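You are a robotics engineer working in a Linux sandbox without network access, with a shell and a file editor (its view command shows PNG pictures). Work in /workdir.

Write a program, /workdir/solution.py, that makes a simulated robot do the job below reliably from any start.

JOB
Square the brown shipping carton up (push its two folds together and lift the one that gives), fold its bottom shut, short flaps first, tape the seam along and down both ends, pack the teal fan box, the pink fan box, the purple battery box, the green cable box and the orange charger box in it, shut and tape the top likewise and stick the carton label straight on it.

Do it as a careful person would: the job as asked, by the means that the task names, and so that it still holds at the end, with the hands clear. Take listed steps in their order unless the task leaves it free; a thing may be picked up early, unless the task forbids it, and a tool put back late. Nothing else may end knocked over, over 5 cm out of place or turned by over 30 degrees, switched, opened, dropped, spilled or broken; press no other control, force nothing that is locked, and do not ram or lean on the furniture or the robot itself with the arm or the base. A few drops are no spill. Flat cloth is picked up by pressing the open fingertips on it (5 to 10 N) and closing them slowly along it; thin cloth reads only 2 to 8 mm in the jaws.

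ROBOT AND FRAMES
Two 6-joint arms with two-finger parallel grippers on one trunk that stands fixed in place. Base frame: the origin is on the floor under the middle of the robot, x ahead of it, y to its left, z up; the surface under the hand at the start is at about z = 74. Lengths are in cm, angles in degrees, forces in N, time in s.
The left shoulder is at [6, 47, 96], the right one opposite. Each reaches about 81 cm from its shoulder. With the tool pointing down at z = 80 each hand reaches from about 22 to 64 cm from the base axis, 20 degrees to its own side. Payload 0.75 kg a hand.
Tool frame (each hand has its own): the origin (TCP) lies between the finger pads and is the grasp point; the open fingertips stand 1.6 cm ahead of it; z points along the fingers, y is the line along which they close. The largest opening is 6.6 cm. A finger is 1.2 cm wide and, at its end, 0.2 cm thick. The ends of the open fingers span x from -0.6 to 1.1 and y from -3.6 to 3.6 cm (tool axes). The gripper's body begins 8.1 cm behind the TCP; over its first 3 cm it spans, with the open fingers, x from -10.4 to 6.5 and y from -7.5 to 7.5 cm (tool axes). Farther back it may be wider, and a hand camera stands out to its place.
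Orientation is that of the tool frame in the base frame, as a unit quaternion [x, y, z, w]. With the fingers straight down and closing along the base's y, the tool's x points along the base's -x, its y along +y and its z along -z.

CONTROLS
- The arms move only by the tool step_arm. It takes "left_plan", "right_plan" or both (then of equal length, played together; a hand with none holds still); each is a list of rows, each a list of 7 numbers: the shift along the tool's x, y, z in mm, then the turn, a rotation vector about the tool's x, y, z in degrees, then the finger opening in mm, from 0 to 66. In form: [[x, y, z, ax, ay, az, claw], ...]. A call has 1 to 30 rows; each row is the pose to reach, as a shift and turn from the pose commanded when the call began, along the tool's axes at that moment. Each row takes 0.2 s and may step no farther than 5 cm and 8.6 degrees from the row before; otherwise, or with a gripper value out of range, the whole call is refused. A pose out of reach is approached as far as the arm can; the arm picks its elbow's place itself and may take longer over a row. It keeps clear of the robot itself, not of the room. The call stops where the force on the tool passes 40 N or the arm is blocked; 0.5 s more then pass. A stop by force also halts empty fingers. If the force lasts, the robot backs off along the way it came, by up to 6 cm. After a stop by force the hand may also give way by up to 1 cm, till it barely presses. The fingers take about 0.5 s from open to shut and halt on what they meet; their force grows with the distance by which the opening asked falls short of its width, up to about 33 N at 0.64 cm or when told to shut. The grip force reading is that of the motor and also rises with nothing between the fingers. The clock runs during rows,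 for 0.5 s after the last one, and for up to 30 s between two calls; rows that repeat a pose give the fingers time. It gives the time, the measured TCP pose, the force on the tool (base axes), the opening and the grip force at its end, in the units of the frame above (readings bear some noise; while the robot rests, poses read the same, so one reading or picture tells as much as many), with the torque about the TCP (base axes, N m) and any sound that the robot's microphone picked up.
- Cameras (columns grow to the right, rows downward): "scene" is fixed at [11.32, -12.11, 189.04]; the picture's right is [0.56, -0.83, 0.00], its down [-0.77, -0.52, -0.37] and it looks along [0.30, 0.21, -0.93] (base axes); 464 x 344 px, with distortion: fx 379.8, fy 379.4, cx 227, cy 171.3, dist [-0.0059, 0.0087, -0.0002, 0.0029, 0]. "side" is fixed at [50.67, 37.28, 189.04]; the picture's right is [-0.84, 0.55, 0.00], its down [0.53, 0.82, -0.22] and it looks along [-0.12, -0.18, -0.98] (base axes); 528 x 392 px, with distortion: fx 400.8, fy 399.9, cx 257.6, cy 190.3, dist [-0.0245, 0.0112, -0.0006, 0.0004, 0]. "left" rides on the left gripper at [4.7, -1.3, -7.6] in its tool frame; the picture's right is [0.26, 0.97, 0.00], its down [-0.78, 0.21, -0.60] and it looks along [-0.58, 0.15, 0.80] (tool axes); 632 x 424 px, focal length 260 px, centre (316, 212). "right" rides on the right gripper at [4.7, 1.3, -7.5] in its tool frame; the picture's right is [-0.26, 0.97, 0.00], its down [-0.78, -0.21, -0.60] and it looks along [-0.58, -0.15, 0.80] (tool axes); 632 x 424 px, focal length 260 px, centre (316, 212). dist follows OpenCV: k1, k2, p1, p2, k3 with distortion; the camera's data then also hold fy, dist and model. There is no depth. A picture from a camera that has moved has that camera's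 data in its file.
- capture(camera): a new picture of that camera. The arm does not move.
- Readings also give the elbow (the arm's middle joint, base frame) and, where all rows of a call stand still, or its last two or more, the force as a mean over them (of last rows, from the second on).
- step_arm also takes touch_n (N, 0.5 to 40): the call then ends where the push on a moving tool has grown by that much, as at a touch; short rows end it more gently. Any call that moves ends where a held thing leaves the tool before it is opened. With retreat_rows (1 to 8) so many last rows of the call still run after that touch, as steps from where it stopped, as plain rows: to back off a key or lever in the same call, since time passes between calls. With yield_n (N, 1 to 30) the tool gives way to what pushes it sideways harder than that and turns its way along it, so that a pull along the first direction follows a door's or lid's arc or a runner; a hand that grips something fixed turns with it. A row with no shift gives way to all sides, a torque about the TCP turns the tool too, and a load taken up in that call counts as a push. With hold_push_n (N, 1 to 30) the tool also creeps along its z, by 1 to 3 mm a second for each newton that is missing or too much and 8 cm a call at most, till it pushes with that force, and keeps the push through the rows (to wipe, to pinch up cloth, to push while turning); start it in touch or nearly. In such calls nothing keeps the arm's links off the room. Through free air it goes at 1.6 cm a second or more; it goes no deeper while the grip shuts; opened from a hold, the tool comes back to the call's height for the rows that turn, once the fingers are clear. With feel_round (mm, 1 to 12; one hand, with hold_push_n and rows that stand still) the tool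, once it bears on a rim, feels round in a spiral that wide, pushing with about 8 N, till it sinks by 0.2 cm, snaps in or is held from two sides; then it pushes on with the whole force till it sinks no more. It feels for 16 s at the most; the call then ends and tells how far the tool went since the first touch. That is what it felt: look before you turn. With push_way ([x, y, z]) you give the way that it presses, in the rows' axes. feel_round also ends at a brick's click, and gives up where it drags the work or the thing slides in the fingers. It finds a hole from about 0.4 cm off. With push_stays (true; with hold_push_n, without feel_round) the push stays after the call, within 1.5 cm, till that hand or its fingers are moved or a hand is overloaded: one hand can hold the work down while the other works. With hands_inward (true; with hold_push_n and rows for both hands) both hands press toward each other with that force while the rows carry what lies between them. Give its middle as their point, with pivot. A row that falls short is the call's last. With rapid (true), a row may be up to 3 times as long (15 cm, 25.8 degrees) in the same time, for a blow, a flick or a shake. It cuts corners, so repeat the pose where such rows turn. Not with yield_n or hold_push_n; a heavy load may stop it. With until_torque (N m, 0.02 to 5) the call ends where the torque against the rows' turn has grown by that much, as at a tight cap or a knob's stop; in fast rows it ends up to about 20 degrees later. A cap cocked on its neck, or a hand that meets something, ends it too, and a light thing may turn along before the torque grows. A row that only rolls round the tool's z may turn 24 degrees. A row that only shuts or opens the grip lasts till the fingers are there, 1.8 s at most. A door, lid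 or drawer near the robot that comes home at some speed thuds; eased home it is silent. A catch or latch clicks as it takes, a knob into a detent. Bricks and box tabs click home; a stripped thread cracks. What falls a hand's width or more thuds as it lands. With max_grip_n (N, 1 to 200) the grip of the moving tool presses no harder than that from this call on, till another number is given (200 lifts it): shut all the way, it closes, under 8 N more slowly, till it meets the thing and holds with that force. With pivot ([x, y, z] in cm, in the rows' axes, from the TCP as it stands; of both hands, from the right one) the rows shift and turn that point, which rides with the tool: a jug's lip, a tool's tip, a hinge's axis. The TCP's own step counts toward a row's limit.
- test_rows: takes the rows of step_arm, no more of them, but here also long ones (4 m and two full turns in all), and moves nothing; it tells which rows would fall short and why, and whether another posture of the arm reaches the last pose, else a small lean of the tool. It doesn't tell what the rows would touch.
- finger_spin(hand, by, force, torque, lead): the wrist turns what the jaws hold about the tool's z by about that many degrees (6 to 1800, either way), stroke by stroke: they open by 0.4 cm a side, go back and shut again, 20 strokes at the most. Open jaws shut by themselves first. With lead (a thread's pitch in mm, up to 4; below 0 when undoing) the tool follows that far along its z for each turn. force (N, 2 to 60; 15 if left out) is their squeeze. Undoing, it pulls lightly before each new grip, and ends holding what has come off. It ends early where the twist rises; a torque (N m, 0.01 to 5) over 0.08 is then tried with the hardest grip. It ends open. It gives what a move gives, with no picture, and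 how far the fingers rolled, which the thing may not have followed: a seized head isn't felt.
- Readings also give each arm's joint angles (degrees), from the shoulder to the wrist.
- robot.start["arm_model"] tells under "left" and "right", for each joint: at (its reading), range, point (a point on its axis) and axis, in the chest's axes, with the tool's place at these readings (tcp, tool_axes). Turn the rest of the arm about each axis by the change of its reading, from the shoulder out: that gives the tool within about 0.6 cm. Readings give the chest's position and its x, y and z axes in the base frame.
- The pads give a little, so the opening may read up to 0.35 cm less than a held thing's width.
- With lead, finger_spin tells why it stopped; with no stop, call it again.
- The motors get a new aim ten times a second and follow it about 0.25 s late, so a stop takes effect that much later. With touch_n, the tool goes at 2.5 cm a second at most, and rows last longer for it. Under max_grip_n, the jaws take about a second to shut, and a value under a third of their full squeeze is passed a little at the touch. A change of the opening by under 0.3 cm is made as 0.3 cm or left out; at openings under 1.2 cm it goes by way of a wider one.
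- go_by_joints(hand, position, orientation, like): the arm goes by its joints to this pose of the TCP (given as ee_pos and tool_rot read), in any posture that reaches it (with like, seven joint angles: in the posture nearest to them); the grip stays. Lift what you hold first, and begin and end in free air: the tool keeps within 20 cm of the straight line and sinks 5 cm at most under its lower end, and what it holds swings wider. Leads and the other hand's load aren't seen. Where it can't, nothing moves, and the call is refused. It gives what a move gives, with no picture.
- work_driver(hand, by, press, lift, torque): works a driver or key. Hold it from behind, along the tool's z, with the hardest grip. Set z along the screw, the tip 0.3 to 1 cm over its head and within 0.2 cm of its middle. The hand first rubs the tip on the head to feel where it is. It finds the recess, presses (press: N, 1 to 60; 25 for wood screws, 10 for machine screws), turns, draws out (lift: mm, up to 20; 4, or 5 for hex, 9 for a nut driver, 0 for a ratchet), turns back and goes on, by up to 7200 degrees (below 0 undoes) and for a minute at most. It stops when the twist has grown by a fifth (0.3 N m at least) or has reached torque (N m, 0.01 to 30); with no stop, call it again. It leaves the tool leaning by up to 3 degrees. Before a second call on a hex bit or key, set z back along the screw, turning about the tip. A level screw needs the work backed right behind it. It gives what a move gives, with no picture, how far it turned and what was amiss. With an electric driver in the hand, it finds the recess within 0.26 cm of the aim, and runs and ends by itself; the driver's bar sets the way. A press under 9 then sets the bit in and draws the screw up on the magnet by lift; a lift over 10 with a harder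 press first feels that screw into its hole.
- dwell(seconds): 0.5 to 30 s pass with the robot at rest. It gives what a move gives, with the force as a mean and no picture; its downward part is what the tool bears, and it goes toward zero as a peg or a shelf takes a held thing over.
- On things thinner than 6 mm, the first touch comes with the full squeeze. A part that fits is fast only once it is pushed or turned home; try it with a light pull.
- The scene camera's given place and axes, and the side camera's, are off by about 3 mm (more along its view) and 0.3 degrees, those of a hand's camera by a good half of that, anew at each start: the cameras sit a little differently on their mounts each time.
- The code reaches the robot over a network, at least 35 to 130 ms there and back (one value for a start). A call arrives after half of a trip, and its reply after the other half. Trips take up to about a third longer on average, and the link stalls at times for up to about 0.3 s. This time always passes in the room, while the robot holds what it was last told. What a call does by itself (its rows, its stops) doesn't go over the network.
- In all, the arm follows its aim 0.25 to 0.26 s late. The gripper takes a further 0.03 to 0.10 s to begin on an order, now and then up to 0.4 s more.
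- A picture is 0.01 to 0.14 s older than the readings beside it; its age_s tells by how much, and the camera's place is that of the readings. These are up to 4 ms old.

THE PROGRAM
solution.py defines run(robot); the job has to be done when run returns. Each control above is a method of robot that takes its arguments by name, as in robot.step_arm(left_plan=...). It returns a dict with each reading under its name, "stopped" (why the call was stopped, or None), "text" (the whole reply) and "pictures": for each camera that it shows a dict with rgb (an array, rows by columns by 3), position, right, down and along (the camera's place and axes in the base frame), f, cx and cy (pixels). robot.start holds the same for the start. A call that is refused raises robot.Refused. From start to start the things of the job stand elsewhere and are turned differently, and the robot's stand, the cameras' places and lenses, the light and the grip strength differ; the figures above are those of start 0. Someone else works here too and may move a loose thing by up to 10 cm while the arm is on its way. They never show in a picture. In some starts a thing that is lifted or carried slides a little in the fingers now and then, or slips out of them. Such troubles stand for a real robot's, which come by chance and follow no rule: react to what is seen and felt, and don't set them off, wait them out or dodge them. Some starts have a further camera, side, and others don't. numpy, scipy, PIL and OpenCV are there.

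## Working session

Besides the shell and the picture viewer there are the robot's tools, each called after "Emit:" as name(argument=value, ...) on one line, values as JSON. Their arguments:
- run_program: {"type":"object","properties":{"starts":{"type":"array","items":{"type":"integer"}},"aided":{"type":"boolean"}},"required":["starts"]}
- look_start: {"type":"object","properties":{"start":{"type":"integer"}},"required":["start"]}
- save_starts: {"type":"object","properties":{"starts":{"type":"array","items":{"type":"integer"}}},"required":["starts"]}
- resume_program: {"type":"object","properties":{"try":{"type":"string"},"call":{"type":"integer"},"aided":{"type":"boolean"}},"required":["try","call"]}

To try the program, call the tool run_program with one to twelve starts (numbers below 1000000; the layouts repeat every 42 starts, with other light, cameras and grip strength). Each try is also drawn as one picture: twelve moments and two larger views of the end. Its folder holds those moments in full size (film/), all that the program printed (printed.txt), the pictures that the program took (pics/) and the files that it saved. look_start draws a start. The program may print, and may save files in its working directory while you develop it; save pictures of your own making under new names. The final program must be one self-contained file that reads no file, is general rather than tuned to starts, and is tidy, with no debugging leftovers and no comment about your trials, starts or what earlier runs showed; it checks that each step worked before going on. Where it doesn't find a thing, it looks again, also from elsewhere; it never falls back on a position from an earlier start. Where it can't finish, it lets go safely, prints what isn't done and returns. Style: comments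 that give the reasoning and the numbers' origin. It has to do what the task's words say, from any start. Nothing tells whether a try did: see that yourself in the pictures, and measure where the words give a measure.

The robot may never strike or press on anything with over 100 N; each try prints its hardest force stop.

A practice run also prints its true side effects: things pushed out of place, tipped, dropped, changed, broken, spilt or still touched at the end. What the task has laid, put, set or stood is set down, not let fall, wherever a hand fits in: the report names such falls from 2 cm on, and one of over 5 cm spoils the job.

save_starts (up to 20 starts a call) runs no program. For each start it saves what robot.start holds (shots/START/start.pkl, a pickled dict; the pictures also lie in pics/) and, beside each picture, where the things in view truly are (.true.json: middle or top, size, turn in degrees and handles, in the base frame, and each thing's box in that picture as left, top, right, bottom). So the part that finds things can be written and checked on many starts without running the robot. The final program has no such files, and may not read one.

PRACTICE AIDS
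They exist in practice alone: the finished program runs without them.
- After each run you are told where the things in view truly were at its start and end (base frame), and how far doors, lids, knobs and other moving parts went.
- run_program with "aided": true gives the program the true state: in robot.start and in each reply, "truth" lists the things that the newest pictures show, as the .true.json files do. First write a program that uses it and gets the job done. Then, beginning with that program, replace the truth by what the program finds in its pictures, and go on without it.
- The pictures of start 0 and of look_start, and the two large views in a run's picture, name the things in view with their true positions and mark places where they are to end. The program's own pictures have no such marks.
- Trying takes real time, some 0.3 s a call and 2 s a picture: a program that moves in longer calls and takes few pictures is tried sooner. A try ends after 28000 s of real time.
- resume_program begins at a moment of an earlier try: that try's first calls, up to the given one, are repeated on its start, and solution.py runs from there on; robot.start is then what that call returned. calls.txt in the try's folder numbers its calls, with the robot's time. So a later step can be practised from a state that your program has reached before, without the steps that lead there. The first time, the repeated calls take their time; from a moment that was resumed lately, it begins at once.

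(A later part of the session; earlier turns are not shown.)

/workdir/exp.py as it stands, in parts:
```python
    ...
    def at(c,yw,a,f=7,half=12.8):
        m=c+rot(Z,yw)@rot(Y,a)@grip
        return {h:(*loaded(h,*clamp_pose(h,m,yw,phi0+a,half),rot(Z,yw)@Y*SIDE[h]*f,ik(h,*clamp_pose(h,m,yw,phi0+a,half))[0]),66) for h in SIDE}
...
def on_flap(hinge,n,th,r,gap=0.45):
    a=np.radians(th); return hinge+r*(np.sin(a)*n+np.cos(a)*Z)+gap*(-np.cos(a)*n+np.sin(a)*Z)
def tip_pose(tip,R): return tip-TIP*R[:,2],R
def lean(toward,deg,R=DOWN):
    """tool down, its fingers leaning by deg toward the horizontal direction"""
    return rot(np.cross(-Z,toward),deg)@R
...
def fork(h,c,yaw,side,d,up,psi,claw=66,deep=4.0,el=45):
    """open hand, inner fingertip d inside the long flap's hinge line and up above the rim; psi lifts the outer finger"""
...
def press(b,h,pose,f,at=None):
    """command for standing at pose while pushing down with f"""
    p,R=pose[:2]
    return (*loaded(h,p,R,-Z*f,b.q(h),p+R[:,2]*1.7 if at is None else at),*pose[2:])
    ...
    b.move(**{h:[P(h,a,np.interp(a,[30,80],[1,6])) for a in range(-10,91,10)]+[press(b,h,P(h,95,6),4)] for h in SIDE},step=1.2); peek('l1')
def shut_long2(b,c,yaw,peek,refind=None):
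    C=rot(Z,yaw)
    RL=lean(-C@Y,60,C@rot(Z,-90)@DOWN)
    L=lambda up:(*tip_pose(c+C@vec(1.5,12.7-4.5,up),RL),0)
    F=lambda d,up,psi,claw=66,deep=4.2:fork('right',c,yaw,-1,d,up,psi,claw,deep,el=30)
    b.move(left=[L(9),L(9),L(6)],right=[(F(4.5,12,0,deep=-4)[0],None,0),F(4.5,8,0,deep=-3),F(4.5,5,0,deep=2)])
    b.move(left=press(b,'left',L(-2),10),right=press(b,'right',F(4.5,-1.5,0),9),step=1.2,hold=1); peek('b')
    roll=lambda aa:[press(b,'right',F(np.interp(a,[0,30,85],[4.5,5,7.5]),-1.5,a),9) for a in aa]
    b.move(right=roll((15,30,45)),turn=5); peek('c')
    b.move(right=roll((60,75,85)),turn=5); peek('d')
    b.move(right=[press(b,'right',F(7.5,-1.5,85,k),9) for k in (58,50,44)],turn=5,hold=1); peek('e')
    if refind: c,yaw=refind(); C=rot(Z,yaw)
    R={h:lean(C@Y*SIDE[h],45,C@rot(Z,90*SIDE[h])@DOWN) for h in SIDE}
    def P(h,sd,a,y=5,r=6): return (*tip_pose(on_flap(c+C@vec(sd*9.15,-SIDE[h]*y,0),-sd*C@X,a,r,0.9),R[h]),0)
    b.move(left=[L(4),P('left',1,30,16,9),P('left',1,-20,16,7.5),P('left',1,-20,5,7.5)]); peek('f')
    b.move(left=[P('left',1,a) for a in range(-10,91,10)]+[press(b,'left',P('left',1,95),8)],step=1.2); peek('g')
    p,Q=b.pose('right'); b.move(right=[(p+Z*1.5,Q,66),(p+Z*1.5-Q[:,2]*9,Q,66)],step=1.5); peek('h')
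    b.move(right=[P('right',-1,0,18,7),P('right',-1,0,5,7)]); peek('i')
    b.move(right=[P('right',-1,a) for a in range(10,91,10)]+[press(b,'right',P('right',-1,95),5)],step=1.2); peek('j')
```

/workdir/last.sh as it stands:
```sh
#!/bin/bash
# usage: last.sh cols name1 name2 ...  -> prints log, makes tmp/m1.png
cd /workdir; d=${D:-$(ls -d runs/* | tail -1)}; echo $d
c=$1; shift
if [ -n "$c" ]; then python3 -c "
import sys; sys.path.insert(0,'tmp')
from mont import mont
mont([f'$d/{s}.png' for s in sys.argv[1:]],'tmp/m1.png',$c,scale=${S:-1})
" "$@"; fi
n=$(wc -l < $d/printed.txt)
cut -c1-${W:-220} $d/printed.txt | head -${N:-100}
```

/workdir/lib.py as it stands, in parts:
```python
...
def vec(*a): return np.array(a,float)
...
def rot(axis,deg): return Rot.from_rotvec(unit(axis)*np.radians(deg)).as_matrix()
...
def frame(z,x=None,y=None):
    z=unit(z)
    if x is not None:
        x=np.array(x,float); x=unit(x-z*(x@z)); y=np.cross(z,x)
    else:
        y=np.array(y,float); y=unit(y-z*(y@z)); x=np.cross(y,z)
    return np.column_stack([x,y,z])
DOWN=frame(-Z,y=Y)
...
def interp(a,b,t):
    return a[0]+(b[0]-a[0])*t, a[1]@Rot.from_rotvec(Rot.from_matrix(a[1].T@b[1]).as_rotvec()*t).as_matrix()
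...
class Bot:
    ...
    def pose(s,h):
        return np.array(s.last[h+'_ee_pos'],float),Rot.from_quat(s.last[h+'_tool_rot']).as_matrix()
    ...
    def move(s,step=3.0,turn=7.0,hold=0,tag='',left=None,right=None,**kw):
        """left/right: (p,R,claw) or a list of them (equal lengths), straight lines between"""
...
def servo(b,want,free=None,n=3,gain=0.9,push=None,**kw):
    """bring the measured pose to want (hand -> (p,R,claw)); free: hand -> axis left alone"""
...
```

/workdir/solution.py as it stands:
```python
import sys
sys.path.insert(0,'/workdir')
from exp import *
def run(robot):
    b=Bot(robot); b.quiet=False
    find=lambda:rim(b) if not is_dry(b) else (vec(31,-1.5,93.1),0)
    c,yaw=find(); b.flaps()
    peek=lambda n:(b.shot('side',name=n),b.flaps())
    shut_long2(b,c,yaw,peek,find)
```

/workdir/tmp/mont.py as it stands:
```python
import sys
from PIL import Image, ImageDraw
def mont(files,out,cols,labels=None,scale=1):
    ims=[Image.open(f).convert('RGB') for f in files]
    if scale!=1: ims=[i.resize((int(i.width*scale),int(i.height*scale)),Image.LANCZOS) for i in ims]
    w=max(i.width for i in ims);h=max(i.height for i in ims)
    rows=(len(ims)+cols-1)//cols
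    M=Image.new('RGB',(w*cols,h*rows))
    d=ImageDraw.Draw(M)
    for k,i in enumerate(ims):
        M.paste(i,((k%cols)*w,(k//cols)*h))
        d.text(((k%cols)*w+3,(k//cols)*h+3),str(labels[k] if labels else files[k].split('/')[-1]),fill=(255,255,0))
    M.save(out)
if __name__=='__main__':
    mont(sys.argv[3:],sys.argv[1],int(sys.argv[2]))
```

Emit:
resume_program(try="030_start13", call=88, aided=true)

```text
start 13: the program ran to its end; ended at 151 s after 21 calls; force stops 0; side effects: set carton is still touched; set carton back bottom is still touched; set carton front bottom is still touched; picture: runs/040_start13/film.png
truly, at the start (base frame, cm): brown shipping carton middle [31.7, 21.4, 74.2], turned -85.0 degrees; teal fan box middle [54.3, 35.9, 77.3], turned 176.0 degrees; brown shipping carton inside top [27.3, 21.0, 83.3], turned -85.0 degrees; pink fan box middle [52.5, 50.7, 77.3], turned -108.0 degrees; purple battery box middle [24.6, 47.3, 75.2], turned 79.0 degrees; green cable box middle [35.6, 38.8, 75.2], turned -166.0 degrees; orange charger box middle [32.9, 48.0, 75.7], turned -128.0 degrees; carton label middle [59.6, -34.6, 81.5], turned -96.0 degrees; brown shipping carton back wall middle [33.1, 3.4, 75.2], turned to 178.0 degrees (shut 90.0, open 0.0); brown shipping carton back bottom flap middle [23.5, 2.7, 75.2], turned to 0.0 degrees (shut 90.0, open 0.0); brown shipping carton right wall middle [33.4, -0.1, 74.5], turned to 2.0 degrees (shut 90.0, open 0.0); brown shipping carton right bottom flap middle [24.2, -0.8, 74.5], turned to -0.0 degrees (shut 90.0, open 0.0); brown shipping carton back top flap middle [42.7, 4.2, 75.2], turned to 0.0 degrees (shut 90.0, open 0.0); brown shipping carton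 right top flap middle [42.6, 0.7, 74.5], turned to -0.0 degrees (shut 90.0, open 0.0); brown shipping carton front bottom flap middle [22.1, 20.6, 74.2], turned to 0.0 degrees (shut 90.0, open 0.0); brown shipping carton left wall middle [31.4, 24.9, 74.9], turned to 2.0 degrees (shut 90.0, open 0.0)
truly, at the end (base frame, cm): brown shipping carton middle [18.6, -3.2, 88.1], turned -85.0 degrees; teal fan box middle [54.7, 35.8, 77.3], turned 177.0 degrees; brown shipping carton inside top [27.7, -2.4, 92.6], turned -85.0 degrees; pink fan box middle [52.5, 50.7, 77.3], turned -108.0 degrees; purple battery box middle [24.6, 47.3, 75.2], turned 79.0 degrees; green cable box middle [35.6, 38.8, 75.2], turned -166.0 degrees; orange charger box middle [32.9, 48.0, 75.7], turned -128.0 degrees; carton label middle [59.6, -34.6, 81.5], turned -96.0 degrees; brown shipping carton right bottom flap middle [28.5, -10.5, 92.9], turned to 89.1 degrees (shut 90.0, open 0.0); brown shipping carton back bottom flap middle [33.8, -2.0, 96.5], turned to 43.8 degrees (shut 90.0, open 0.0); brown shipping carton front bottom flap middle [23.1, -2.8, 94.0], turned to 79.6 degrees (shut 90.0, open 0.0); brown shipping carton left bottom flap middle [27.0, 5.6, 92.9], turned to 89.3 degrees (shut 90.0, open 0.0); brown shipping carton back wall middle [36.9, -1.7, 88.1], turned to 90.5 degrees (shut 90.0, open 0.0); brown shipping carton right wall middle [28.9, -15.1, 88.1], turned to 89.5 degrees (shut 90.0, open 0.0); brown shipping carton left wall middle [26.7, 10.2, 88.1], turned to 89.5 degrees (shut 90.0, open 0.0); brown shipping carton right top flap middle [28.8, -15.1, 78.9], turned to -0.0 degrees (shut 90.0, open 0.0)
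truly, parts that move: brown shipping carton back wall turns from 90 (shut) to 0 (open) degrees: 178 at the start, 88.5 to 178 on the way, 90.5 at the end; brown shipping carton back bottom flap turns from 90 (shut) to 0 (open) degrees: 0 at the start, -0.3 to 69.6 on the way, 43.8 at the end; brown shipping carton right wall turns from 90 (shut) to 0 (open) degrees: 2 at the start, 2 to 91.5 on the way, 89.5 at the end; brown shipping carton right bottom flap turns from 90 (shut) to 0 (open) degrees: -0 at the start, -0 to 107.8 on the way, 89.1 at the end; brown shipping carton back top flap turns from 90 (shut) to 0 (open) degrees: 0 at the start, -2.6 to 0 on the way, -2.6 at the end; brown shipping carton right top flap turns from 90 (shut) to 0 (open) degrees: -0 at the start, -0 to -0 on the way, -0 at the end; brown shipping carton front bottom flap turns from 90 (shut) to 0 (open) degrees: 0 at the start, 0 to 79.6 on the way, 79.6 at the end; brown shipping carton left wall turns from 90 (shut) to 0 (open) degrees: 2 at the start, 2 to 91.5 on the way, 89.5 at the end
    T C [21.7, -1.8, 88.1] -90/90 bbf -0.3 bw 91.3 fbf 0.1 lbf 51.0 lw 88.7 rbf 54.0 rw 88.7
#2  L p[32.2 8.3 101.3] e[-0.1 0.0 1.3] r[-1 -1 -1] F[2 -0 3] op 0.0/23 R p[22.8 -13.8 99.5] e[-0.2 -0.3 0.6] r[1 -1 -0] F[-1 -3 0] op 6.6/0
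#3  L p[32.6 8.0 93.6] e[0.7 -0.7 3.1] r[-3 -3 -0] F[-2 3 17] op 0.0/23 R p[23.1 -11.4 92.6] e[0.3 0.3 1.3] r[2 -3 0] F[0 1 6] op 6.6/0
    T C [21.9, -1.8, 88.1] -90/90 bbf -0.3 bw 91.3 fbf 0.1 lbf 109.3 lw 88.7 rbf 106.4 rw 88.7
#5  R p[24.6 -10.2 95.0] e[-0.3 0.4 1.8] r[3 -10 6] F[-5 -7 14] op 6.6/0
    T C [22.0, -1.8, 88.1] -90/90 bbf -0.3 bw 91.5 fbf 15.8 lbf 109.3 lw 88.5 rbf 96.2 rw 88.5
#7  R p[28.2 -9.5 95.8] e[-0.6 0.5 1.8] r[2 -3 2] F[-6 -3 13] op 6.5/0
    T C [22.0, -1.8, 88.1] -90/90 bbf -0.3 bw 91.5 fbf 52.1 lbf 109.4 lw 88.5 rbf 93.7 rw 88.5
#9  R p[28.4 -9.6 95.1] e[-0.4 1.0 2.0] r[3 -2 1] F[-0 4 9] op 4.3/2
    T C [22.0, -1.8, 88.1] -90/90 bbf -0.3 bw 91.5 fbf 63.3 lbf 109.4 lw 88.5 rbf 90.4 rw 88.5
#12  L p[43.4 5.0 102.0] e[-0.3 0.2 0.9] r[-1 -1 -0] F[-4 4 -2] op 0.0/23
    T C [22.1, -1.8, 88.2] -90/90 bbf -0.3 bw 91.0 fbf 64.7 lbf 88.8 lw 89.0 rbf 92.2 rw 89.0
#14  L p[35.4 5.2 96.0] e[1.4 0.0 2.6] r[-3 -3 1] F[4 -0 10] op 0.0/23
    T C [21.4, -2.4, 88.1] -86/90 bbf 69.6 bw 92.1 fbf 66.5 lbf 89.2 lw 87.9 rbf 93.8 rw 87.9
#16  R p[28.7 -17.7 101.0] e[0.2 0.0 0.3] r[1 -1 -0] F[3 3 -1] op 6.6/0
    T C [18.8, -3.1, 88.1] -84/90 bbf 46.3 btf -2.6 bw 91.5 fbf 36.7 lbf 88.2 lw 88.5 rbf 88.5 rw 88.5
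#18  R p[20.9 -8.4 101.6] e[-0.2 -0.6 0.3] r[1 -1 -0] F[-1 -3 -0] op 0.0/24
    T C [18.8, -3.1, 88.1] -84/90 bbf 46.3 btf -2.6 bw 91.5 fbf 36.7 lbf 88.1 lw 88.5 rbf 88.5 rw 88.5
#20  R p[28.1 -7.7 95.7] e[0.3 0.3 1.6] r[2 -2 -0] F[3 3 6] op 0.0/24
    T C [18.6, -3.2, 88.1] -85/90 bbf 43.8 bw 90.5 fbf 79.6 lbf 89.3 lw 89.5 rbf 89.1 rw 89.5
```

```bash
cd /workdir; for d in runs/00* runs/01[0-6]*; do echo $d $(ls $d/*.png 2>/dev/null | xargs -n1 basename | grep -v film | sed 's/.png//' | tr '\n' ' ' | cut -c1-200); done; cat tmp/rg.py | head -30
```

```text
runs/004_start0
runs/006_start0 at_right board_right g0_right g1_right g2_right g3_right lift1_right lift1_side lift2_right lift2_side shut_right
runs/007_start0 lift30_right lift30_side lift60_right lift60_side lift72_right lift72_side lift90_right lift90_side shut30_right shut60_right shut72_right shut90_right
runs/008_start0 arc30_right arc30_side arc50_right arc50_side arc70_right arc70_side hang2_right hang2_side hang3_right hang3_side hang4_right hang4_side hang_right hang_side shut_right
runs/009_start0 a_left a_right a_side b_left b_right b_side c_left c_right c_side d_left d_right d_side e_left e_right e_side inline_right inline_side up_right up_side
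runs/010_start0 a0_left a1_left a2_left b0_left b1_left b2_left c0_left c1_left c2_left
runs/011_start0 a_left a_right a_side b_side c_side hand0_left hand1_left hand2_left rel_side sq_left sq_right sq_scene t10_side t20_side t35_side t50_side t70_side t90_side
runs/012_start14 a_left a_right a_side sq_left sq_right sq_scene sq_side
runs/013_start13 a_left a_right a_side b_left b_right b_side sq_left sq_right sq_scene sq_side
runs/014_start13 b_left b_right b_scene sq_left sq_right sq_scene sq_side
runs/015_start13 t10_scene t10_side t15_scene t15_side t25_scene t25_side t40_scene t40_side t60_scene t60_side t6_scene t6_side
runs/016_start13 r40_scene r40_side r50_scene r50_side r60_scene r60_side r70_scene r70_side r80_scene r80_side t45_scene t45_side t60_scene t60_side t75_scene t75_side t90_scene t90_side
import sys; sys.path.insert(0,'/workdir')
from lib import *
from PIL import ImageDraw
d=pickle.load(open('runs/006_start0/g0_right.pkl','rb')); pic=d['pic']
G=rot(Z,2); c=vec(39.1,-21.9,0)
ims=[]
for z in (79.7,78.6,74.2):
    res=0.04
    im=Image.fromarray(rectify(pic,c+G@vec(-17,9,z),G@X,-G@Y,int(36/res),int(18/res),res)); dr=ImageDraw.Draw(im)
    for u in range(-16,19,2):
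        dr.line([((u+17)/res,0),((u+17)/res,im.height)],fill=(255,255,0) if u==0 else (120,120,120)); dr.text(((u+17)/res+2,2),str(u))
    for v in range(-8,9,2):
        dr.line([(0,(9-v)/res),(im.width,(9-v)/res)],fill=(255,255,0) if v==0 else (120,120,120)); dr.text((2,(9-v)/res),str(v))
    ims.append(np.array(im))
ims2=[]
d=pickle.load(open('runs/006_start0/g1_right.pkl','rb')); pic=d['pic']
res=0.015
im=Image.fromarray(rectify(pic,c+G@vec(5,2,79.5),G@X,-G@Y,900,700,res)); dr=ImageDraw.Draw(im)
for u in range(5,19):
    dr.line([((u-5)/res,0),((u-5)/res,im.height)],fill=(120,120,120)); dr.text(((u-5)/res+2,2),str(u))
for v in range(-9,3):
    dr.line([(0,(2-v)/res),(im.width,(2-v)/res)],fill=(120,120,120)); dr.text((2,(2-v)/res),str(v))
A=np.vstack(ims); B=np.zeros_like(A); B[:700]=np.array(im)
d=pickle.load(open('runs/006_start0/g3_right.pkl','rb')); pic=d['pic']
res=0.04
im=Image.fromarray(rectify(pic,c+G@vec(-17,9,78.6),G@X,-G@Y,int(36/res),int(18/res),res)); dr=ImageDraw.Draw(im)
for u in range(-16,19,2):
    dr.line([((u+17)/res,0),((u+17)/res,im.height)],fill=(255,255,0) if u==0 else (120,120,120)); dr.text(((u+17)/res+2,2),str(u))
for v in range(-8,9,2):
    dr.line([(0,(9-v)/res),(im.width,(9-v)/res)],fill=(255,255,0) if v==0 else (120,120,120)); dr.text((2,(9-v)/res),str(v))
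```

```bash
cd /workdir; D=runs/006_start0 N=0 ./last.sh 2 g0_right g1_right g2_right g3_right
```

```text
runs/006_start0
```

View /workdir/tmp/m1.png

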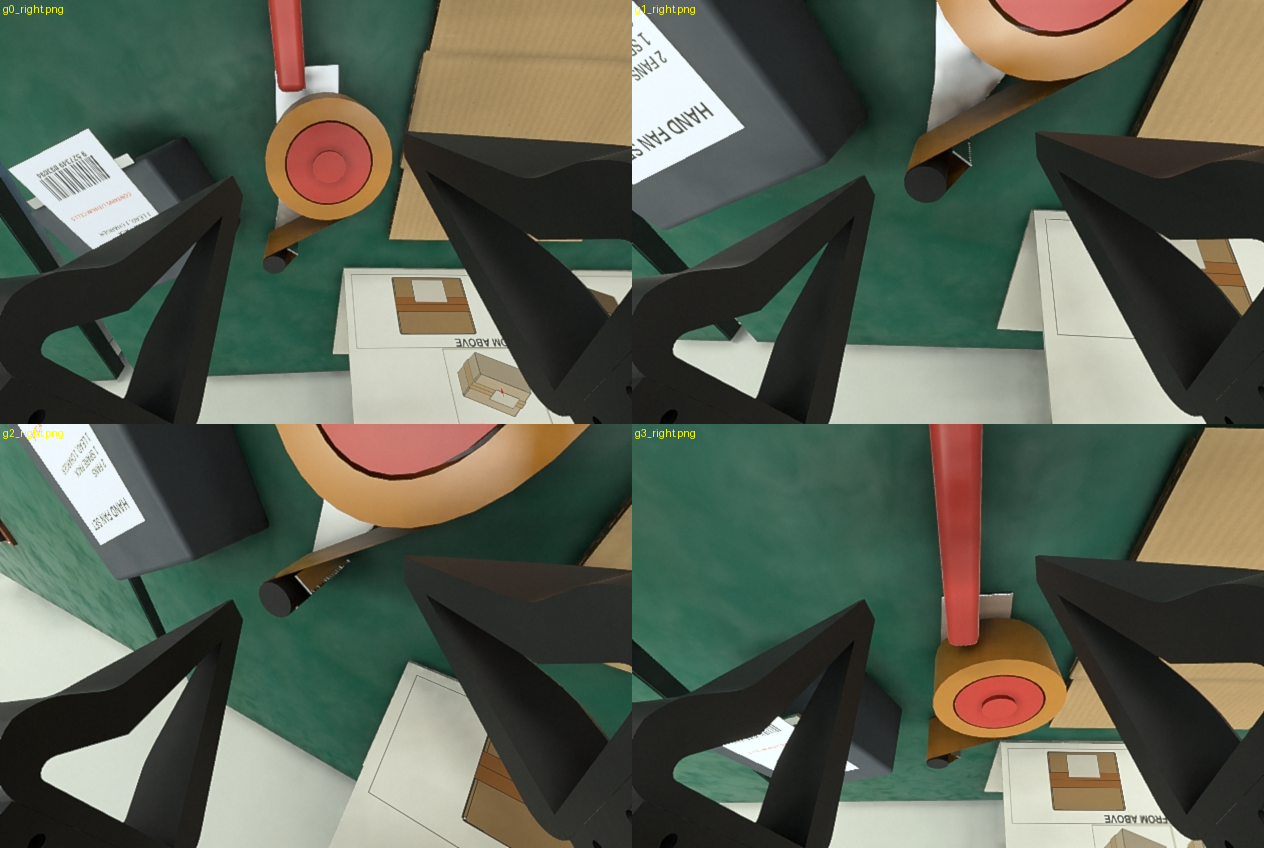

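```bash
cd /workdir; cat >> exp.py <<'E'
def aim(az,el,roll=0):
    """tool pointing to azimuth az, el below level; roll 0: small camera under it, fingers close level"""
    z=rot(Z,az)@rot(Y,el)@X
    return frame(z,y=rot(Z,az)@-Y*-1)@rot(Z,roll)
def prong(R,k,tip,claw):
    """pose whose fingertip on the side k of the tool's y stands at tip"""
    return tip-k*R[:,1]*claw/20-1.7*R[:,2],R,claw
def shut_long3(b,c,yaw,peek,refind=None):
    C=rot(Z,yaw); at=lambda x,y,z:c+C@vec(x,y,z)
    RL=aim(yaw-90,30)
    L=lambda up:(*tip_pose(at(3.5,12.7-4.5,up),RL),0)
    I=lambda d,up,psi,deep=4.2,el=30:prong(aim(yaw+90,el,psi),-1,at(d-9,deep-12.5,up),66)
    O=lambda d,up,psi,deep=4.2,el=30,claw=66:prong(aim(yaw+90,el,psi),1,at(d-9,deep-12.5,up),claw)
    b.move(left=[L(9),L(9),L(6)],right=[(I(4.5,12,0,deep=-4)[0],None,0),I(4.5,8,0,deep=-3),I(4.5,5,0,deep=2)])
    b.move(left=press(b,'left',L(-2),10),right=press(b,'right',I(4.5,-1.5,0),9),step=1.2,hold=1); peek('b')
    b.move(right=[press(b,'right',I(np.interp(a,[0,30,85],[4.5,5,7.5]),-1.5,a),9) for a in (15,30,45,60,75)],turn=5); peek('c')
    b.move(right=[O(5.5,5,65,6.5),O(6,3.6,45,5.5),O(5.5,2,20,4,35),O(5.5,0.3,0,3,40)],turn=5,step=1); peek('d')
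    b.move(right=[O(5.5,0,-15,3,45),O(5.5,-0.5,-15,3,45,33),press(b,'right',O(5.5,-1,0,3,45,0),8)],turn=5,step=0.7,hold=1); peek('e')
    if refind: c,yaw=refind(); C=rot(Z,yaw)
    def P(a,y,r=6.7,az=-90): return prong(aim(yaw+az,48),1,on_flap(at(9.15,y,0),-C@X,a,r,0.9),66)
    b.move(left=[L(4),(*P(10,17,9)[:2],0),P(-20,16,7.5),P(-20,7,7.5)]); peek('f')
    b.move(left=[P(a,np.interp(a,[20,80],[7,0]),az=np.interp(a,[20,80],[-90,-45])) for a in range(-10,91,10)]+[press(b,'left',P(100,0,az=-45),12)],step=1.2); peek('g')
    p,Q=b.pose('right'); b.move(right=[(p+Z*2,Q),(p+Z*5-Q[:,2]*9,Q,66)],step=1.5); peek('h')
E
python3 - <<'E'
import sys; sys.path.insert(0,'/workdir')
from exp import *
print(aim(90,30),lean(Y,60,rot(Z,90)@DOWN),aim(90,30,45),fork('right',vec(0,0,0),0,-1,5,0,45,el=30)[1],aim(-90,48),sep='\n')
E
sed -i 's/shut_long2/shut_long3/' solution.py; python3 dry.py 030 88
```

```text
[[-0.   -1.    0.  ]
 [-0.5   0.    0.87]
 [-0.87  0.   -0.5 ]]
[[-0.   -1.    0.  ]
 [-0.5   0.    0.87]
 [-0.87  0.   -0.5 ]]
[[-0.71 -0.71  0.  ]
 [-0.35  0.35  0.87]
 [-0.61  0.61 -0.5 ]]
[[-0.71 -0.71  0.  ]
 [-0.35  0.35  0.87]
 [-0.61  0.61 -0.5 ]]
[[-0.    1.    0.  ]
 [ 0.74  0.   -0.67]
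 [-0.67  0.   -0.74]]
dry ok 15 calls 26 s; last call of runs/030_start13 111 142.7 s capture
```

Emit:
resume_program(try="030_start13", call=88, aided=true)

```text
start 13: the program ran to its end; ended at 150 s after 17 calls; force stops 0; side effects: set carton back bottom is still touched; set carton front bottom is still touched; picture: runs/041_start13/film.png
truly, at the start (base frame, cm): brown shipping carton middle [31.7, 21.4, 74.2], turned -85.0 degrees; teal fan box middle [54.3, 35.9, 77.3], turned 176.0 degrees; brown shipping carton inside top [27.3, 21.0, 83.3], turned -85.0 degrees; pink fan box middle [52.5, 50.7, 77.3], turned -108.0 degrees; purple battery box middle [24.6, 47.3, 75.2], turned 79.0 degrees; green cable box middle [35.6, 38.8, 75.2], turned -166.0 degrees; orange charger box middle [32.9, 48.0, 75.7], turned -128.0 degrees; carton label middle [59.6, -34.6, 81.5], turned -96.0 degrees; brown shipping carton back wall middle [33.1, 3.4, 75.2], turned to 178.0 degrees (shut 90.0, open 0.0); brown shipping carton back bottom flap middle [23.5, 2.7, 75.2], turned to 0.0 degrees (shut 90.0, open 0.0); brown shipping carton right wall middle [33.4, -0.1, 74.5], turned to 2.0 degrees (shut 90.0, open 0.0); brown shipping carton right bottom flap middle [24.2, -0.8, 74.5], turned to -0.0 degrees (shut 90.0, open 0.0); brown shipping carton back top flap middle [42.7, 4.2, 75.2], turned to 0.0 degrees (shut 90.0, open 0.0); brown shipping carton right top flap middle [42.6, 0.7, 74.5], turned to -0.0 degrees (shut 90.0, open 0.0); brown shipping carton front bottom flap middle [22.1, 20.6, 74.2], turned to 0.0 degrees (shut 90.0, open 0.0); brown shipping carton left wall middle [31.4, 24.9, 74.9], turned to 2.0 degrees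 (shut 90.0, open 0.0)
truly, at the end (base frame, cm): brown shipping carton middle [21.0, -3.3, 87.7], turned -92.0 degrees; teal fan box middle [54.7, 35.8, 77.3], turned 177.0 degrees; pink fan box middle [52.5, 50.7, 77.3], turned -108.0 degrees; purple battery box middle [24.6, 47.3, 75.2], turned 79.0 degrees; green cable box middle [35.6, 38.8, 75.2], turned -166.0 degrees; orange charger box middle [32.9, 48.0, 75.7], turned -128.0 degrees; carton label middle [59.6, -34.6, 81.5], turned -96.0 degrees; brown shipping carton back bottom flap middle [35.1, -4.5, 95.1], turned to 63.9 degrees (shut 90.0, open 0.0); brown shipping carton front bottom flap middle [25.0, -3.5, 94.8], turned to 65.0 degrees (shut 90.0, open 0.0); brown shipping carton left bottom flap middle [30.2, 4.1, 92.7], turned to 89.2 degrees (shut 90.0, open 0.0); brown shipping carton right bottom flap middle [29.9, -12.1, 92.7], turned to 89.2 degrees (shut 90.0, open 0.0); brown shipping carton back wall middle [39.3, -4.6, 88.1], turned to 92.1 degrees (shut 90.0, open 0.0); brown shipping carton left wall middle [30.6, 8.7, 87.9], turned to 87.9 degrees (shut 90.0, open 0.0); brown shipping carton right wall middle [29.7, -16.7, 87.9], turned to 87.9 degrees (shut 90.0, open 0.0); brown shipping carton back top flap middle [39.6, -4.6, 78.5], turned to -1.5 degrees (shut 90.0, open 0.0); brown shipping carton front top flap middle [22.5, -3.4, 78.3], turned to 16.9 degrees (shut 90.0, open 0.0)
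truly, parts that move: brown shipping carton back wall turns from 90 (shut) to 0 (open) degrees: 178 at the start, 88 to 178 on the way, 92.1 at the end; brown shipping carton back bottom flap turns from 90 (shut) to 0 (open) degrees: 0 at the start, -1.6 to 63.9 on the way, 63.9 at the end; brown shipping carton right wall turns from 90 (shut) to 0 (open) degrees: 2 at the start, 2 to 92 on the way, 87.9 at the end; brown shipping carton right bottom flap turns from 90 (shut) to 0 (open) degrees: -0 at the start, -0 to 107.8 on the way, 89.2 at the end; brown shipping carton back top flap turns from 90 (shut) to 0 (open) degrees: 0 at the start, -1.5 to 0 on the way, -1.5 at the end; brown shipping carton right top flap turns from 90 (shut) to 0 (open) degrees: -0 at the start, -0.1 to 1.3 on the way, 1.3 at the end; brown shipping carton front bottom flap turns from 90 (shut) to 0 (open) degrees: 0 at the start, 0 to 68.9 on the way, 65 at the end; brown shipping carton left wall turns from 90 (shut) to 0 (open) degrees: 2 at the start, 2 to 92 on the way, 87.9 at the end
    T C [21.7, -1.8, 88.1] -90/90 bbf -0.3 bw 91.3 fbf 0.1 lbf 51.0 lw 88.7 rbf 54.0 rw 88.7
#2  L p[34.2 8.2 101.4] e[-0.1 -0.0 1.4] r[-1 -1 -0] F[2 -0 3] op 0.0/23 R p[22.7 -13.8 99.4] e[-0.4 -0.3 0.5] r[1 -1 0] F[-1 -4 -0] op 6.6/0
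#3  L p[34.7 8.0 93.6] e[0.7 -0.7 3.2] r[-4 -3 0] F[-2 2 16] op 0.0/23 R p[23.1 -11.3 92.6] e[0.3 0.4 1.3] r[2 -3 0] F[0 0 6] op 6.6/0
    T C [22.0, -1.8, 88.1] -90/90 bbf -0.3 bw 91.4 fbf 0.1 lbf 109.0 lw 88.6 rbf 106.9 rw 88.6
#5  R p[27.2 -9.5 95.9] e[-0.6 0.6 2.0] r[3 -4 3] F[-4 -0 12] op 6.5/0
    T C [22.1, -1.6, 88.1] -90/90 bbf -0.3 bw 92.1 fbf 43.5 lbf 108.8 lw 87.9 rbf 92.8 rw 87.9
#7  R p[29.4 -10.7 97.2] e[-1.2 1.7 2.7] r[4 3 -1] F[-5 6 16] op 6.6/0
    T C [22.7, -2.4, 88.1] -87/90 bbf -1.6 bw 92.3 fbf 46.9 lbf 109.0 lw 87.7 rbf 85.0 rw 87.7
#9  R p[27.2 -10.8 96.2] e[0.1 1.8 3.8] r[6 -0 -1] F[5 8 30] op 3.5/33
    T C [21.4, -2.6, 87.8] -91/89 bbf -1.5 bw 88.0 fbf 64.7 lbf 109.2 lw 92.0 rbf 89.2 rw 92.0
#12  L p[39.6 5.7 101.9] e[-0.4 0.2 0.8] r[-1 -1 -0] F[-4 4 -1] op 6.6/0
    T C [21.3, -2.6, 87.7] -92/89 bbf -1.5 bw 88.0 fbf 67.2 lbf 87.7 lw 92.0 rbf 89.2 rtf -0.1 rw 92.0
#14  L p[33.3 -2.7 97.9] e[3.8 0.5 6.1] r[-3 -7 -0] F[3 10 29] op 6.6/0
    T C [21.4, -2.8, 87.7] -93/89 bbf 56.3 bw 92.2 fbf 68.9 lbf 89.3 lw 87.8 rbf 89.0 rtf 1.3 rw 87.8
#16  R p[26.8 -18.2 106.5] e[-0.2 -0.2 -0.2] r[1 -0 0] F[-0 1 -3] op 6.6/0
    T C [21.0, -3.3, 87.7] -92/89 bbf 63.9 btf -1.4 bw 92.1 fbf 65.0 lbf 89.2 lw 87.9 rbf 89.2 rw 87.9
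```

```bash
cd /workdir; cat > crop.sh <<'E'
#!/bin/bash
# crop.sh cols x0 y0 x1 y1 scale names...
cd /workdir; d=${D:-$(ls -d runs/* | tail -1)}
python3 - "$d" "$@" <<'P'
import sys
from PIL import Image,ImageDraw
d=sys.argv[1]; c,x0,y0,x1,y1=map(int,sys.argv[2:7]); s=float(sys.argv[7]); N=sys.argv[8:]
w,h=int((x1-x0)*s),int((y1-y0)*s)
W=Image.new('RGB',(c*w,-(-len(N)//c)*h))
for i,n in enumerate(N):
    a=Image.open(f'{d}/{n}.png').crop((x0,y0,x1,y1)).resize((w,h),Image.BICUBIC); ImageDraw.Draw(a).text((2,2),n,fill=(255,255,0)); W.paste(a,(i%c*w,i//c*h))
W.save('tmp/m1.png')
P
E
chmod +x crop.sh; ./crop.sh 3 150 170 350 370 2.2 c_side d_side e_side f_side g_side h_side
```

```text
(no output)
```

View /workdir/tmp/m1.png

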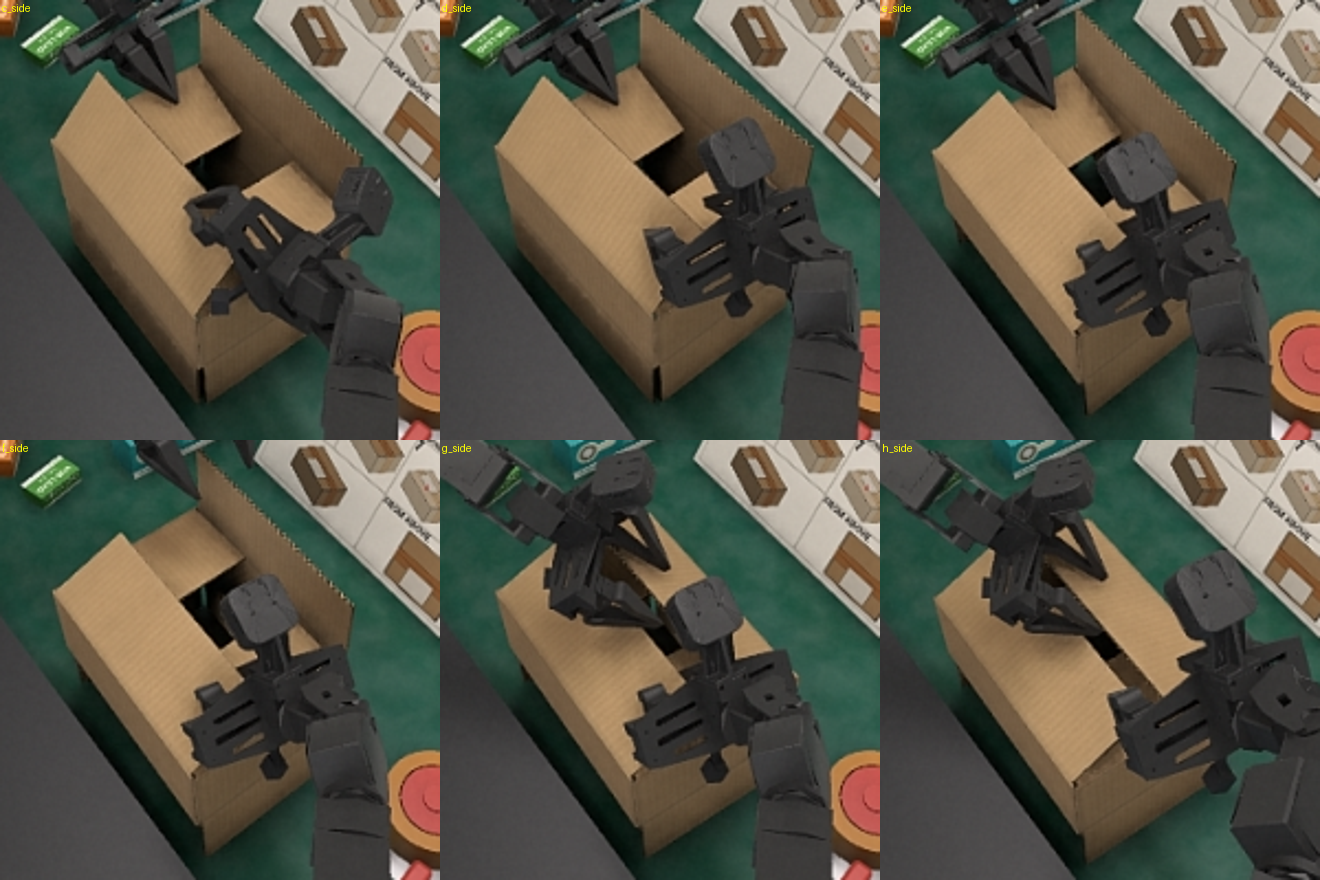

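```bash
cd /workdir; python3 - <<'E'
s=open('exp.py').read()
i=s.index('def shut_long3')
s=s[:i]+'''def shut_long3(b,c,yaw,peek,refind=None):
    C=rot(Z,yaw); at=lambda x,y,z:c+C@vec(x,y,z)
    A=lambda up:(*tip_pose(at(4,-12.7+4.5,up),aim(yaw+90,30)),0)
    I=lambda d,up,psi,claw=66,deep=4.2:prong(aim(yaw-90,30,-psi),1,at(d-9,12.5-deep,up),claw)
    b.move(right=[A(9),A(9),A(6)],left=[(I(4.5,12,0,deep=-4)[0],None,0),I(4.5,8,0,deep=-3),I(4.5,5,0,deep=2)])
    b.move(right=press(b,'right',A(-2),9),left=press(b,'left',I(4.5,-1.5,0),8),step=1.2,hold=1); peek('b')
    b.move(left=[press(b,'left',I(np.interp(a,[0,30,85],[4.5,5,8]),-1.5,a),8) for a in (15,30,45,60,75,85)],turn=5); peek('c')
    b.move(left=[press(b,'left',I(8,-1.5,85,k),8) for k in (58,50,42,38)],turn=5,hold=1); peek('d')
    N=lambda w:tip_pose(at(5.3-9.15,-9,w),aim(yaw+90,45))
    b.move(right=[A(3),tip_pose(at(2,-11,9),aim(yaw+90,45)),N(9),N(4.2)],step=2,hold=1); peek('e')
    b.move(left=[I(8,-1.5,85,55),I(8,-1.5,85,55,1),I(8,-1,85,55,-5)],step=1.2); peek('f')
    b.move(right=press(b,'right',N(-0.5),8),step=0.8,hold=1); peek('g')
    if refind: c,yaw=refind(); C=rot(Z,yaw)
    def P(a,y,r=6.7,az=-90): return prong(aim(yaw+az,48),1,on_flap(at(9.15,y,0),-C@X,a,r,0.9),66)
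    b.move(left=[P(30,18,9),P(-20,17,7.5),P(-20,7,7.5)]); peek('h')
    b.move(left=[P(a,np.interp(a,[20,80],[7,0]),az=np.interp(a,[20,80],[-90,-45])) for a in range(-10,91,10)]+[press(b,'left',P(100,0,az=-45),12)],step=1.2); peek('i')
    p,Q=b.pose('right'); b.move(right=[(p+Z*2,Q),(p+Z*5-Q[:,2]*9,Q,66)],step=1.5); peek('j')
'''
open('exp.py','w').write(s)
E
python3 dry.py 030 88
```

```text
dry ok 19 calls 31 s; last call of runs/030_start13 111 142.7 s capture
```

Emit:
resume_program(try="030_start13", call=88, aided=true)

```text
start 13: the program ran to its end; ended at 156 s after 21 calls; force stops 0; side effects: set carton is still touched; set carton back bottom is still touched; set carton front top is still touched; picture: runs/042_start13/film.png
truly, at the start (base frame, cm): brown shipping carton middle [31.7, 21.4, 74.2], turned -85.0 degrees; teal fan box middle [54.3, 35.9, 77.3], turned 176.0 degrees; brown shipping carton inside top [27.3, 21.0, 83.3], turned -85.0 degrees; pink fan box middle [52.5, 50.7, 77.3], turned -108.0 degrees; purple battery box middle [24.6, 47.3, 75.2], turned 79.0 degrees; green cable box middle [35.6, 38.8, 75.2], turned -166.0 degrees; orange charger box middle [32.9, 48.0, 75.7], turned -128.0 degrees; carton label middle [59.6, -34.6, 81.5], turned -96.0 degrees; brown shipping carton back wall middle [33.1, 3.4, 75.2], turned to 178.0 degrees (shut 90.0, open 0.0); brown shipping carton back bottom flap middle [23.5, 2.7, 75.2], turned to 0.0 degrees (shut 90.0, open 0.0); brown shipping carton right wall middle [33.4, -0.1, 74.5], turned to 2.0 degrees (shut 90.0, open 0.0); brown shipping carton right bottom flap middle [24.2, -0.8, 74.5], turned to -0.0 degrees (shut 90.0, open 0.0); brown shipping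 carton back top flap middle [42.7, 4.2, 75.2], turned to 0.0 degrees (shut 90.0, open 0.0); brown shipping carton right top flap middle [42.6, 0.7, 74.5], turned to -0.0 degrees (shut 90.0, open 0.0); brown shipping carton front bottom flap middle [22.1, 20.6, 74.2], turned to 0.0 degrees (shut 90.0, open 0.0); brown shipping carton left wall middle [31.4, 24.9, 74.9], turned to 2.0 degrees (shut 90.0, open 0.0)
truly, at the end (base frame, cm): brown shipping carton middle [17.4, 3.2, 87.7], turned -90.0 degrees; teal fan box middle [54.7, 35.8, 77.3], turned 177.0 degrees; brown shipping carton inside top [26.5, 3.3, 92.4], turned -90.0 degrees; pink fan box middle [52.5, 50.7, 77.3], turned -108.0 degrees; purple battery box middle [24.6, 47.3, 75.2], turned 79.0 degrees; green cable box middle [35.6, 38.8, 75.2], turned -166.0 degrees; orange charger box middle [32.9, 48.0, 75.7], turned -128.0 degrees; carton label middle [59.6, -34.6, 81.5], turned -96.0 degrees; brown shipping carton back bottom flap middle [32.4, 3.1, 96.3], turned to 45.5 degrees (shut 90.0, open 0.0); brown shipping carton back wall middle [35.8, 3.1, 88.1], turned to 90.7 degrees (shut 90.0, open 0.0); brown shipping carton left bottom flap middle [26.5, 11.3, 92.9], turned to 86.5 degrees (shut 90.0, open 0.0); brown shipping carton right bottom flap middle [26.6, -5.0, 92.8], turned to 87.7 degrees (shut 90.0, open 0.0); brown shipping carton front bottom flap middle [19.5, 3.2, 96.8], turned to 29.9 degrees (shut 90.0, open 0.0); brown shipping carton left wall middle [26.6, 15.8, 87.9], turned to 89.3 degrees (shut 90.0, open 0.0); brown shipping carton right wall middle [26.6, -9.5, 87.9], turned to 89.3 degrees (shut 90.0, open 0.0); brown shipping carton back top flap middle [36.0, 3.1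, 78.5], turned to 1.0 degrees (shut 90.0, open 0.0)
truly, parts that move: brown shipping carton back wall turns from 90 (shut) to 0 (open) degrees: 178 at the start, 88.5 to 178 on the way, 90.7 at the end; brown shipping carton back bottom flap turns from 90 (shut) to 0 (open) degrees: 0 at the start, -0.3 to 45.5 on the way, 45.5 at the end; brown shipping carton right wall turns from 90 (shut) to 0 (open) degrees: 2 at the start, 2 to 91.5 on the way, 89.3 at the end; brown shipping carton right bottom flap turns from 90 (shut) to 0 (open) degrees: -0 at the start, -0 to 107.8 on the way, 87.7 at the end; brown shipping carton back top flap turns from 90 (shut) to 0 (open) degrees: 0 at the start, 0 to 1 on the way, 1 at the end; brown shipping carton right top flap turns from 90 (shut) to 0 (open) degrees: -0 at the start, -0 to 2.9 on the way, 2.9 at the end; brown shipping carton front bottom flap turns from 90 (shut) to 0 (open) degrees: 0 at the start, 0 to 69.8 on the way, 29.9 at the end; brown shipping carton left wall turns from 90 (shut) to 0 (open) degrees: 2 at the start, 2 to 91.5 on the way, 89.3 at the end
    T C [21.7, -1.8, 88.1] -90/90 bbf -0.3 bw 91.3 fbf 0.1 lbf 51.0 lw 88.7 rbf 54.0 rw 88.7
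#2  L p[22.8 11.0 99.5] e[-0.2 0.5 0.6] r[-1 -1 -0] F[-1 3 0] op 6.6/0 R p[34.8 -11.4 101.2] e[-0.1 -0.1 1.2] r[1 -1 -0] F[1 -1 2] op 0.0/26
#3  L p[23.4 8.2 93.8] e[0.5 -0.5 2.4] r[-3 -5 -1] F[-3 6 14] op 6.6/0 R p[34.8 -11.2 92.5] e[0.3 0.4 1.8] r[2 -2 0] F[-0 -1 8] op 0.0/26
    T C [22.0, -1.8, 88.1] -90/90 bbf -0.3 bw 91.4 fbf 0.1 lbf 110.6 lw 88.6 rbf 106.3 rw 88.6
#5  L p[28.5 6.4 96.5] e[-0.8 -0.6 2.4] r[-3 -3 -2] F[-6 6 16] op 6.5/0
    T C [22.3, -2.1, 88.1] -90/90 bbf -0.3 bw 90.5 fbf 53.2 lbf 95.9 lw 89.6 rbf 106.2 rw 89.5
#7  L p[28.9 6.6 95.3] e[-0.5 -1.1 2.4] r[-3 -1 -1] F[1 -6 10] op 3.8/0
    T C [22.3, -2.0, 88.1] -90/90 bbf -0.3 bw 90.8 fbf 69.3 lbf 95.3 lw 89.2 rbf 106.2 rw 89.2
#9  R p[27.1 -12.1 99.5] e[0.1 -0.3 1.0] r[1 -1 0] F[-0 -0 2] op 0.0/26
    T C [22.3, -2.0, 88.2] -90/90 bbf -0.3 bw 90.9 fbf 69.8 lbf 95.5 lw 89.1 rbf 88.3 rw 89.1
#11  L p[29.7 15.8 96.1] e[0.1 -0.3 0.8] r[-1 -1 -0] F[2 -3 1] op 5.5/1
    T C [22.6, 5.3, 91.1] -93/91 bbf -0.3 bw 92.1 fbf 62.7 lbf 89.1 lw 87.9 rbf 87.2 rw 87.8
#13  R p[26.9 -12.2 93.9] e[0.2 -0.0 1.0] r[1 -1 0] F[1 1 2] op 0.0/27
    T C [22.6, 5.2, 91.1] -93/91 bbf -0.3 bw 92.1 fbf 62.6 lbf 89.1 lw 87.9 rbf 87.2 rw 87.9
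#16  L p[41.1 12.8 101.9] e[-0.3 0.2 0.8] r[-1 -1 -0] F[-5 3 -1] op 6.6/0
    T C [22.3, 8.5, 88.1] -111/90 bbf -0.3 bw 92.1 fbf 36.9 lbf 88.7 lw 87.9 rbf 83.6 rw 87.9
#18  L p[32.9 4.7 95.6] e[2.3 0.3 3.5] r[-1 -6 -2] F[6 3 17] op 6.6/0
    T C [17.4, 3.2, 87.7] -90/89 bbf 45.4 bw 90.7 fbf 29.9 lbf 86.5 lw 89.3 rbf 87.7 rtf 2.9 rw 89.3
#20  R p[26.5 -18.8 105.0] e[-0.3 -0.2 -0.1] r[1 -0 -0] F[1 0 -2] op 6.6/0
    T C [17.4, 3.2, 87.7] -90/89 bbf 45.5 btf 1.0 bw 90.7 fbf 29.9 lbf 86.5 lw 89.3 rbf 87.7 rw 89.3
```

```bash
cd /workdir; python3 - <<'E'
s=open('exp.py').read()
s=s.replace("""N(9),N(4.2)],step=2,hold=1); peek('e')
    b.move(left=[I(8,-1.5,85,55),I(8,-1.5,85,55,1),I(8,-1,85,55,-5)],step=1.2); peek('f')
""","""N(9),N(3.4)],step=2,hold=1); servo(b,{'right':N(3.4)},n=1); peek('e')
    p,Q=b.pose('left'); up=-Q[:,1]
    b.move(left=[(p+up*0.7,Q,52),(p+up*1.4+Z*0.8,Q,66),(p+up*1.4+Z*1.2+C@X*2.5,Q,66)],step=1.2,hold=1); peek('f0')
    p,Q=b.cmd['left']; b.move(left=(p-Q[:,2]*11,Q),step=1.5); peek('f')
""")
open('exp.py','w').write(s)
E
python3 dry.py 030 88
```

```text
dry ok 22 calls 33 s; last call of runs/030_start13 111 142.7 s capture
```

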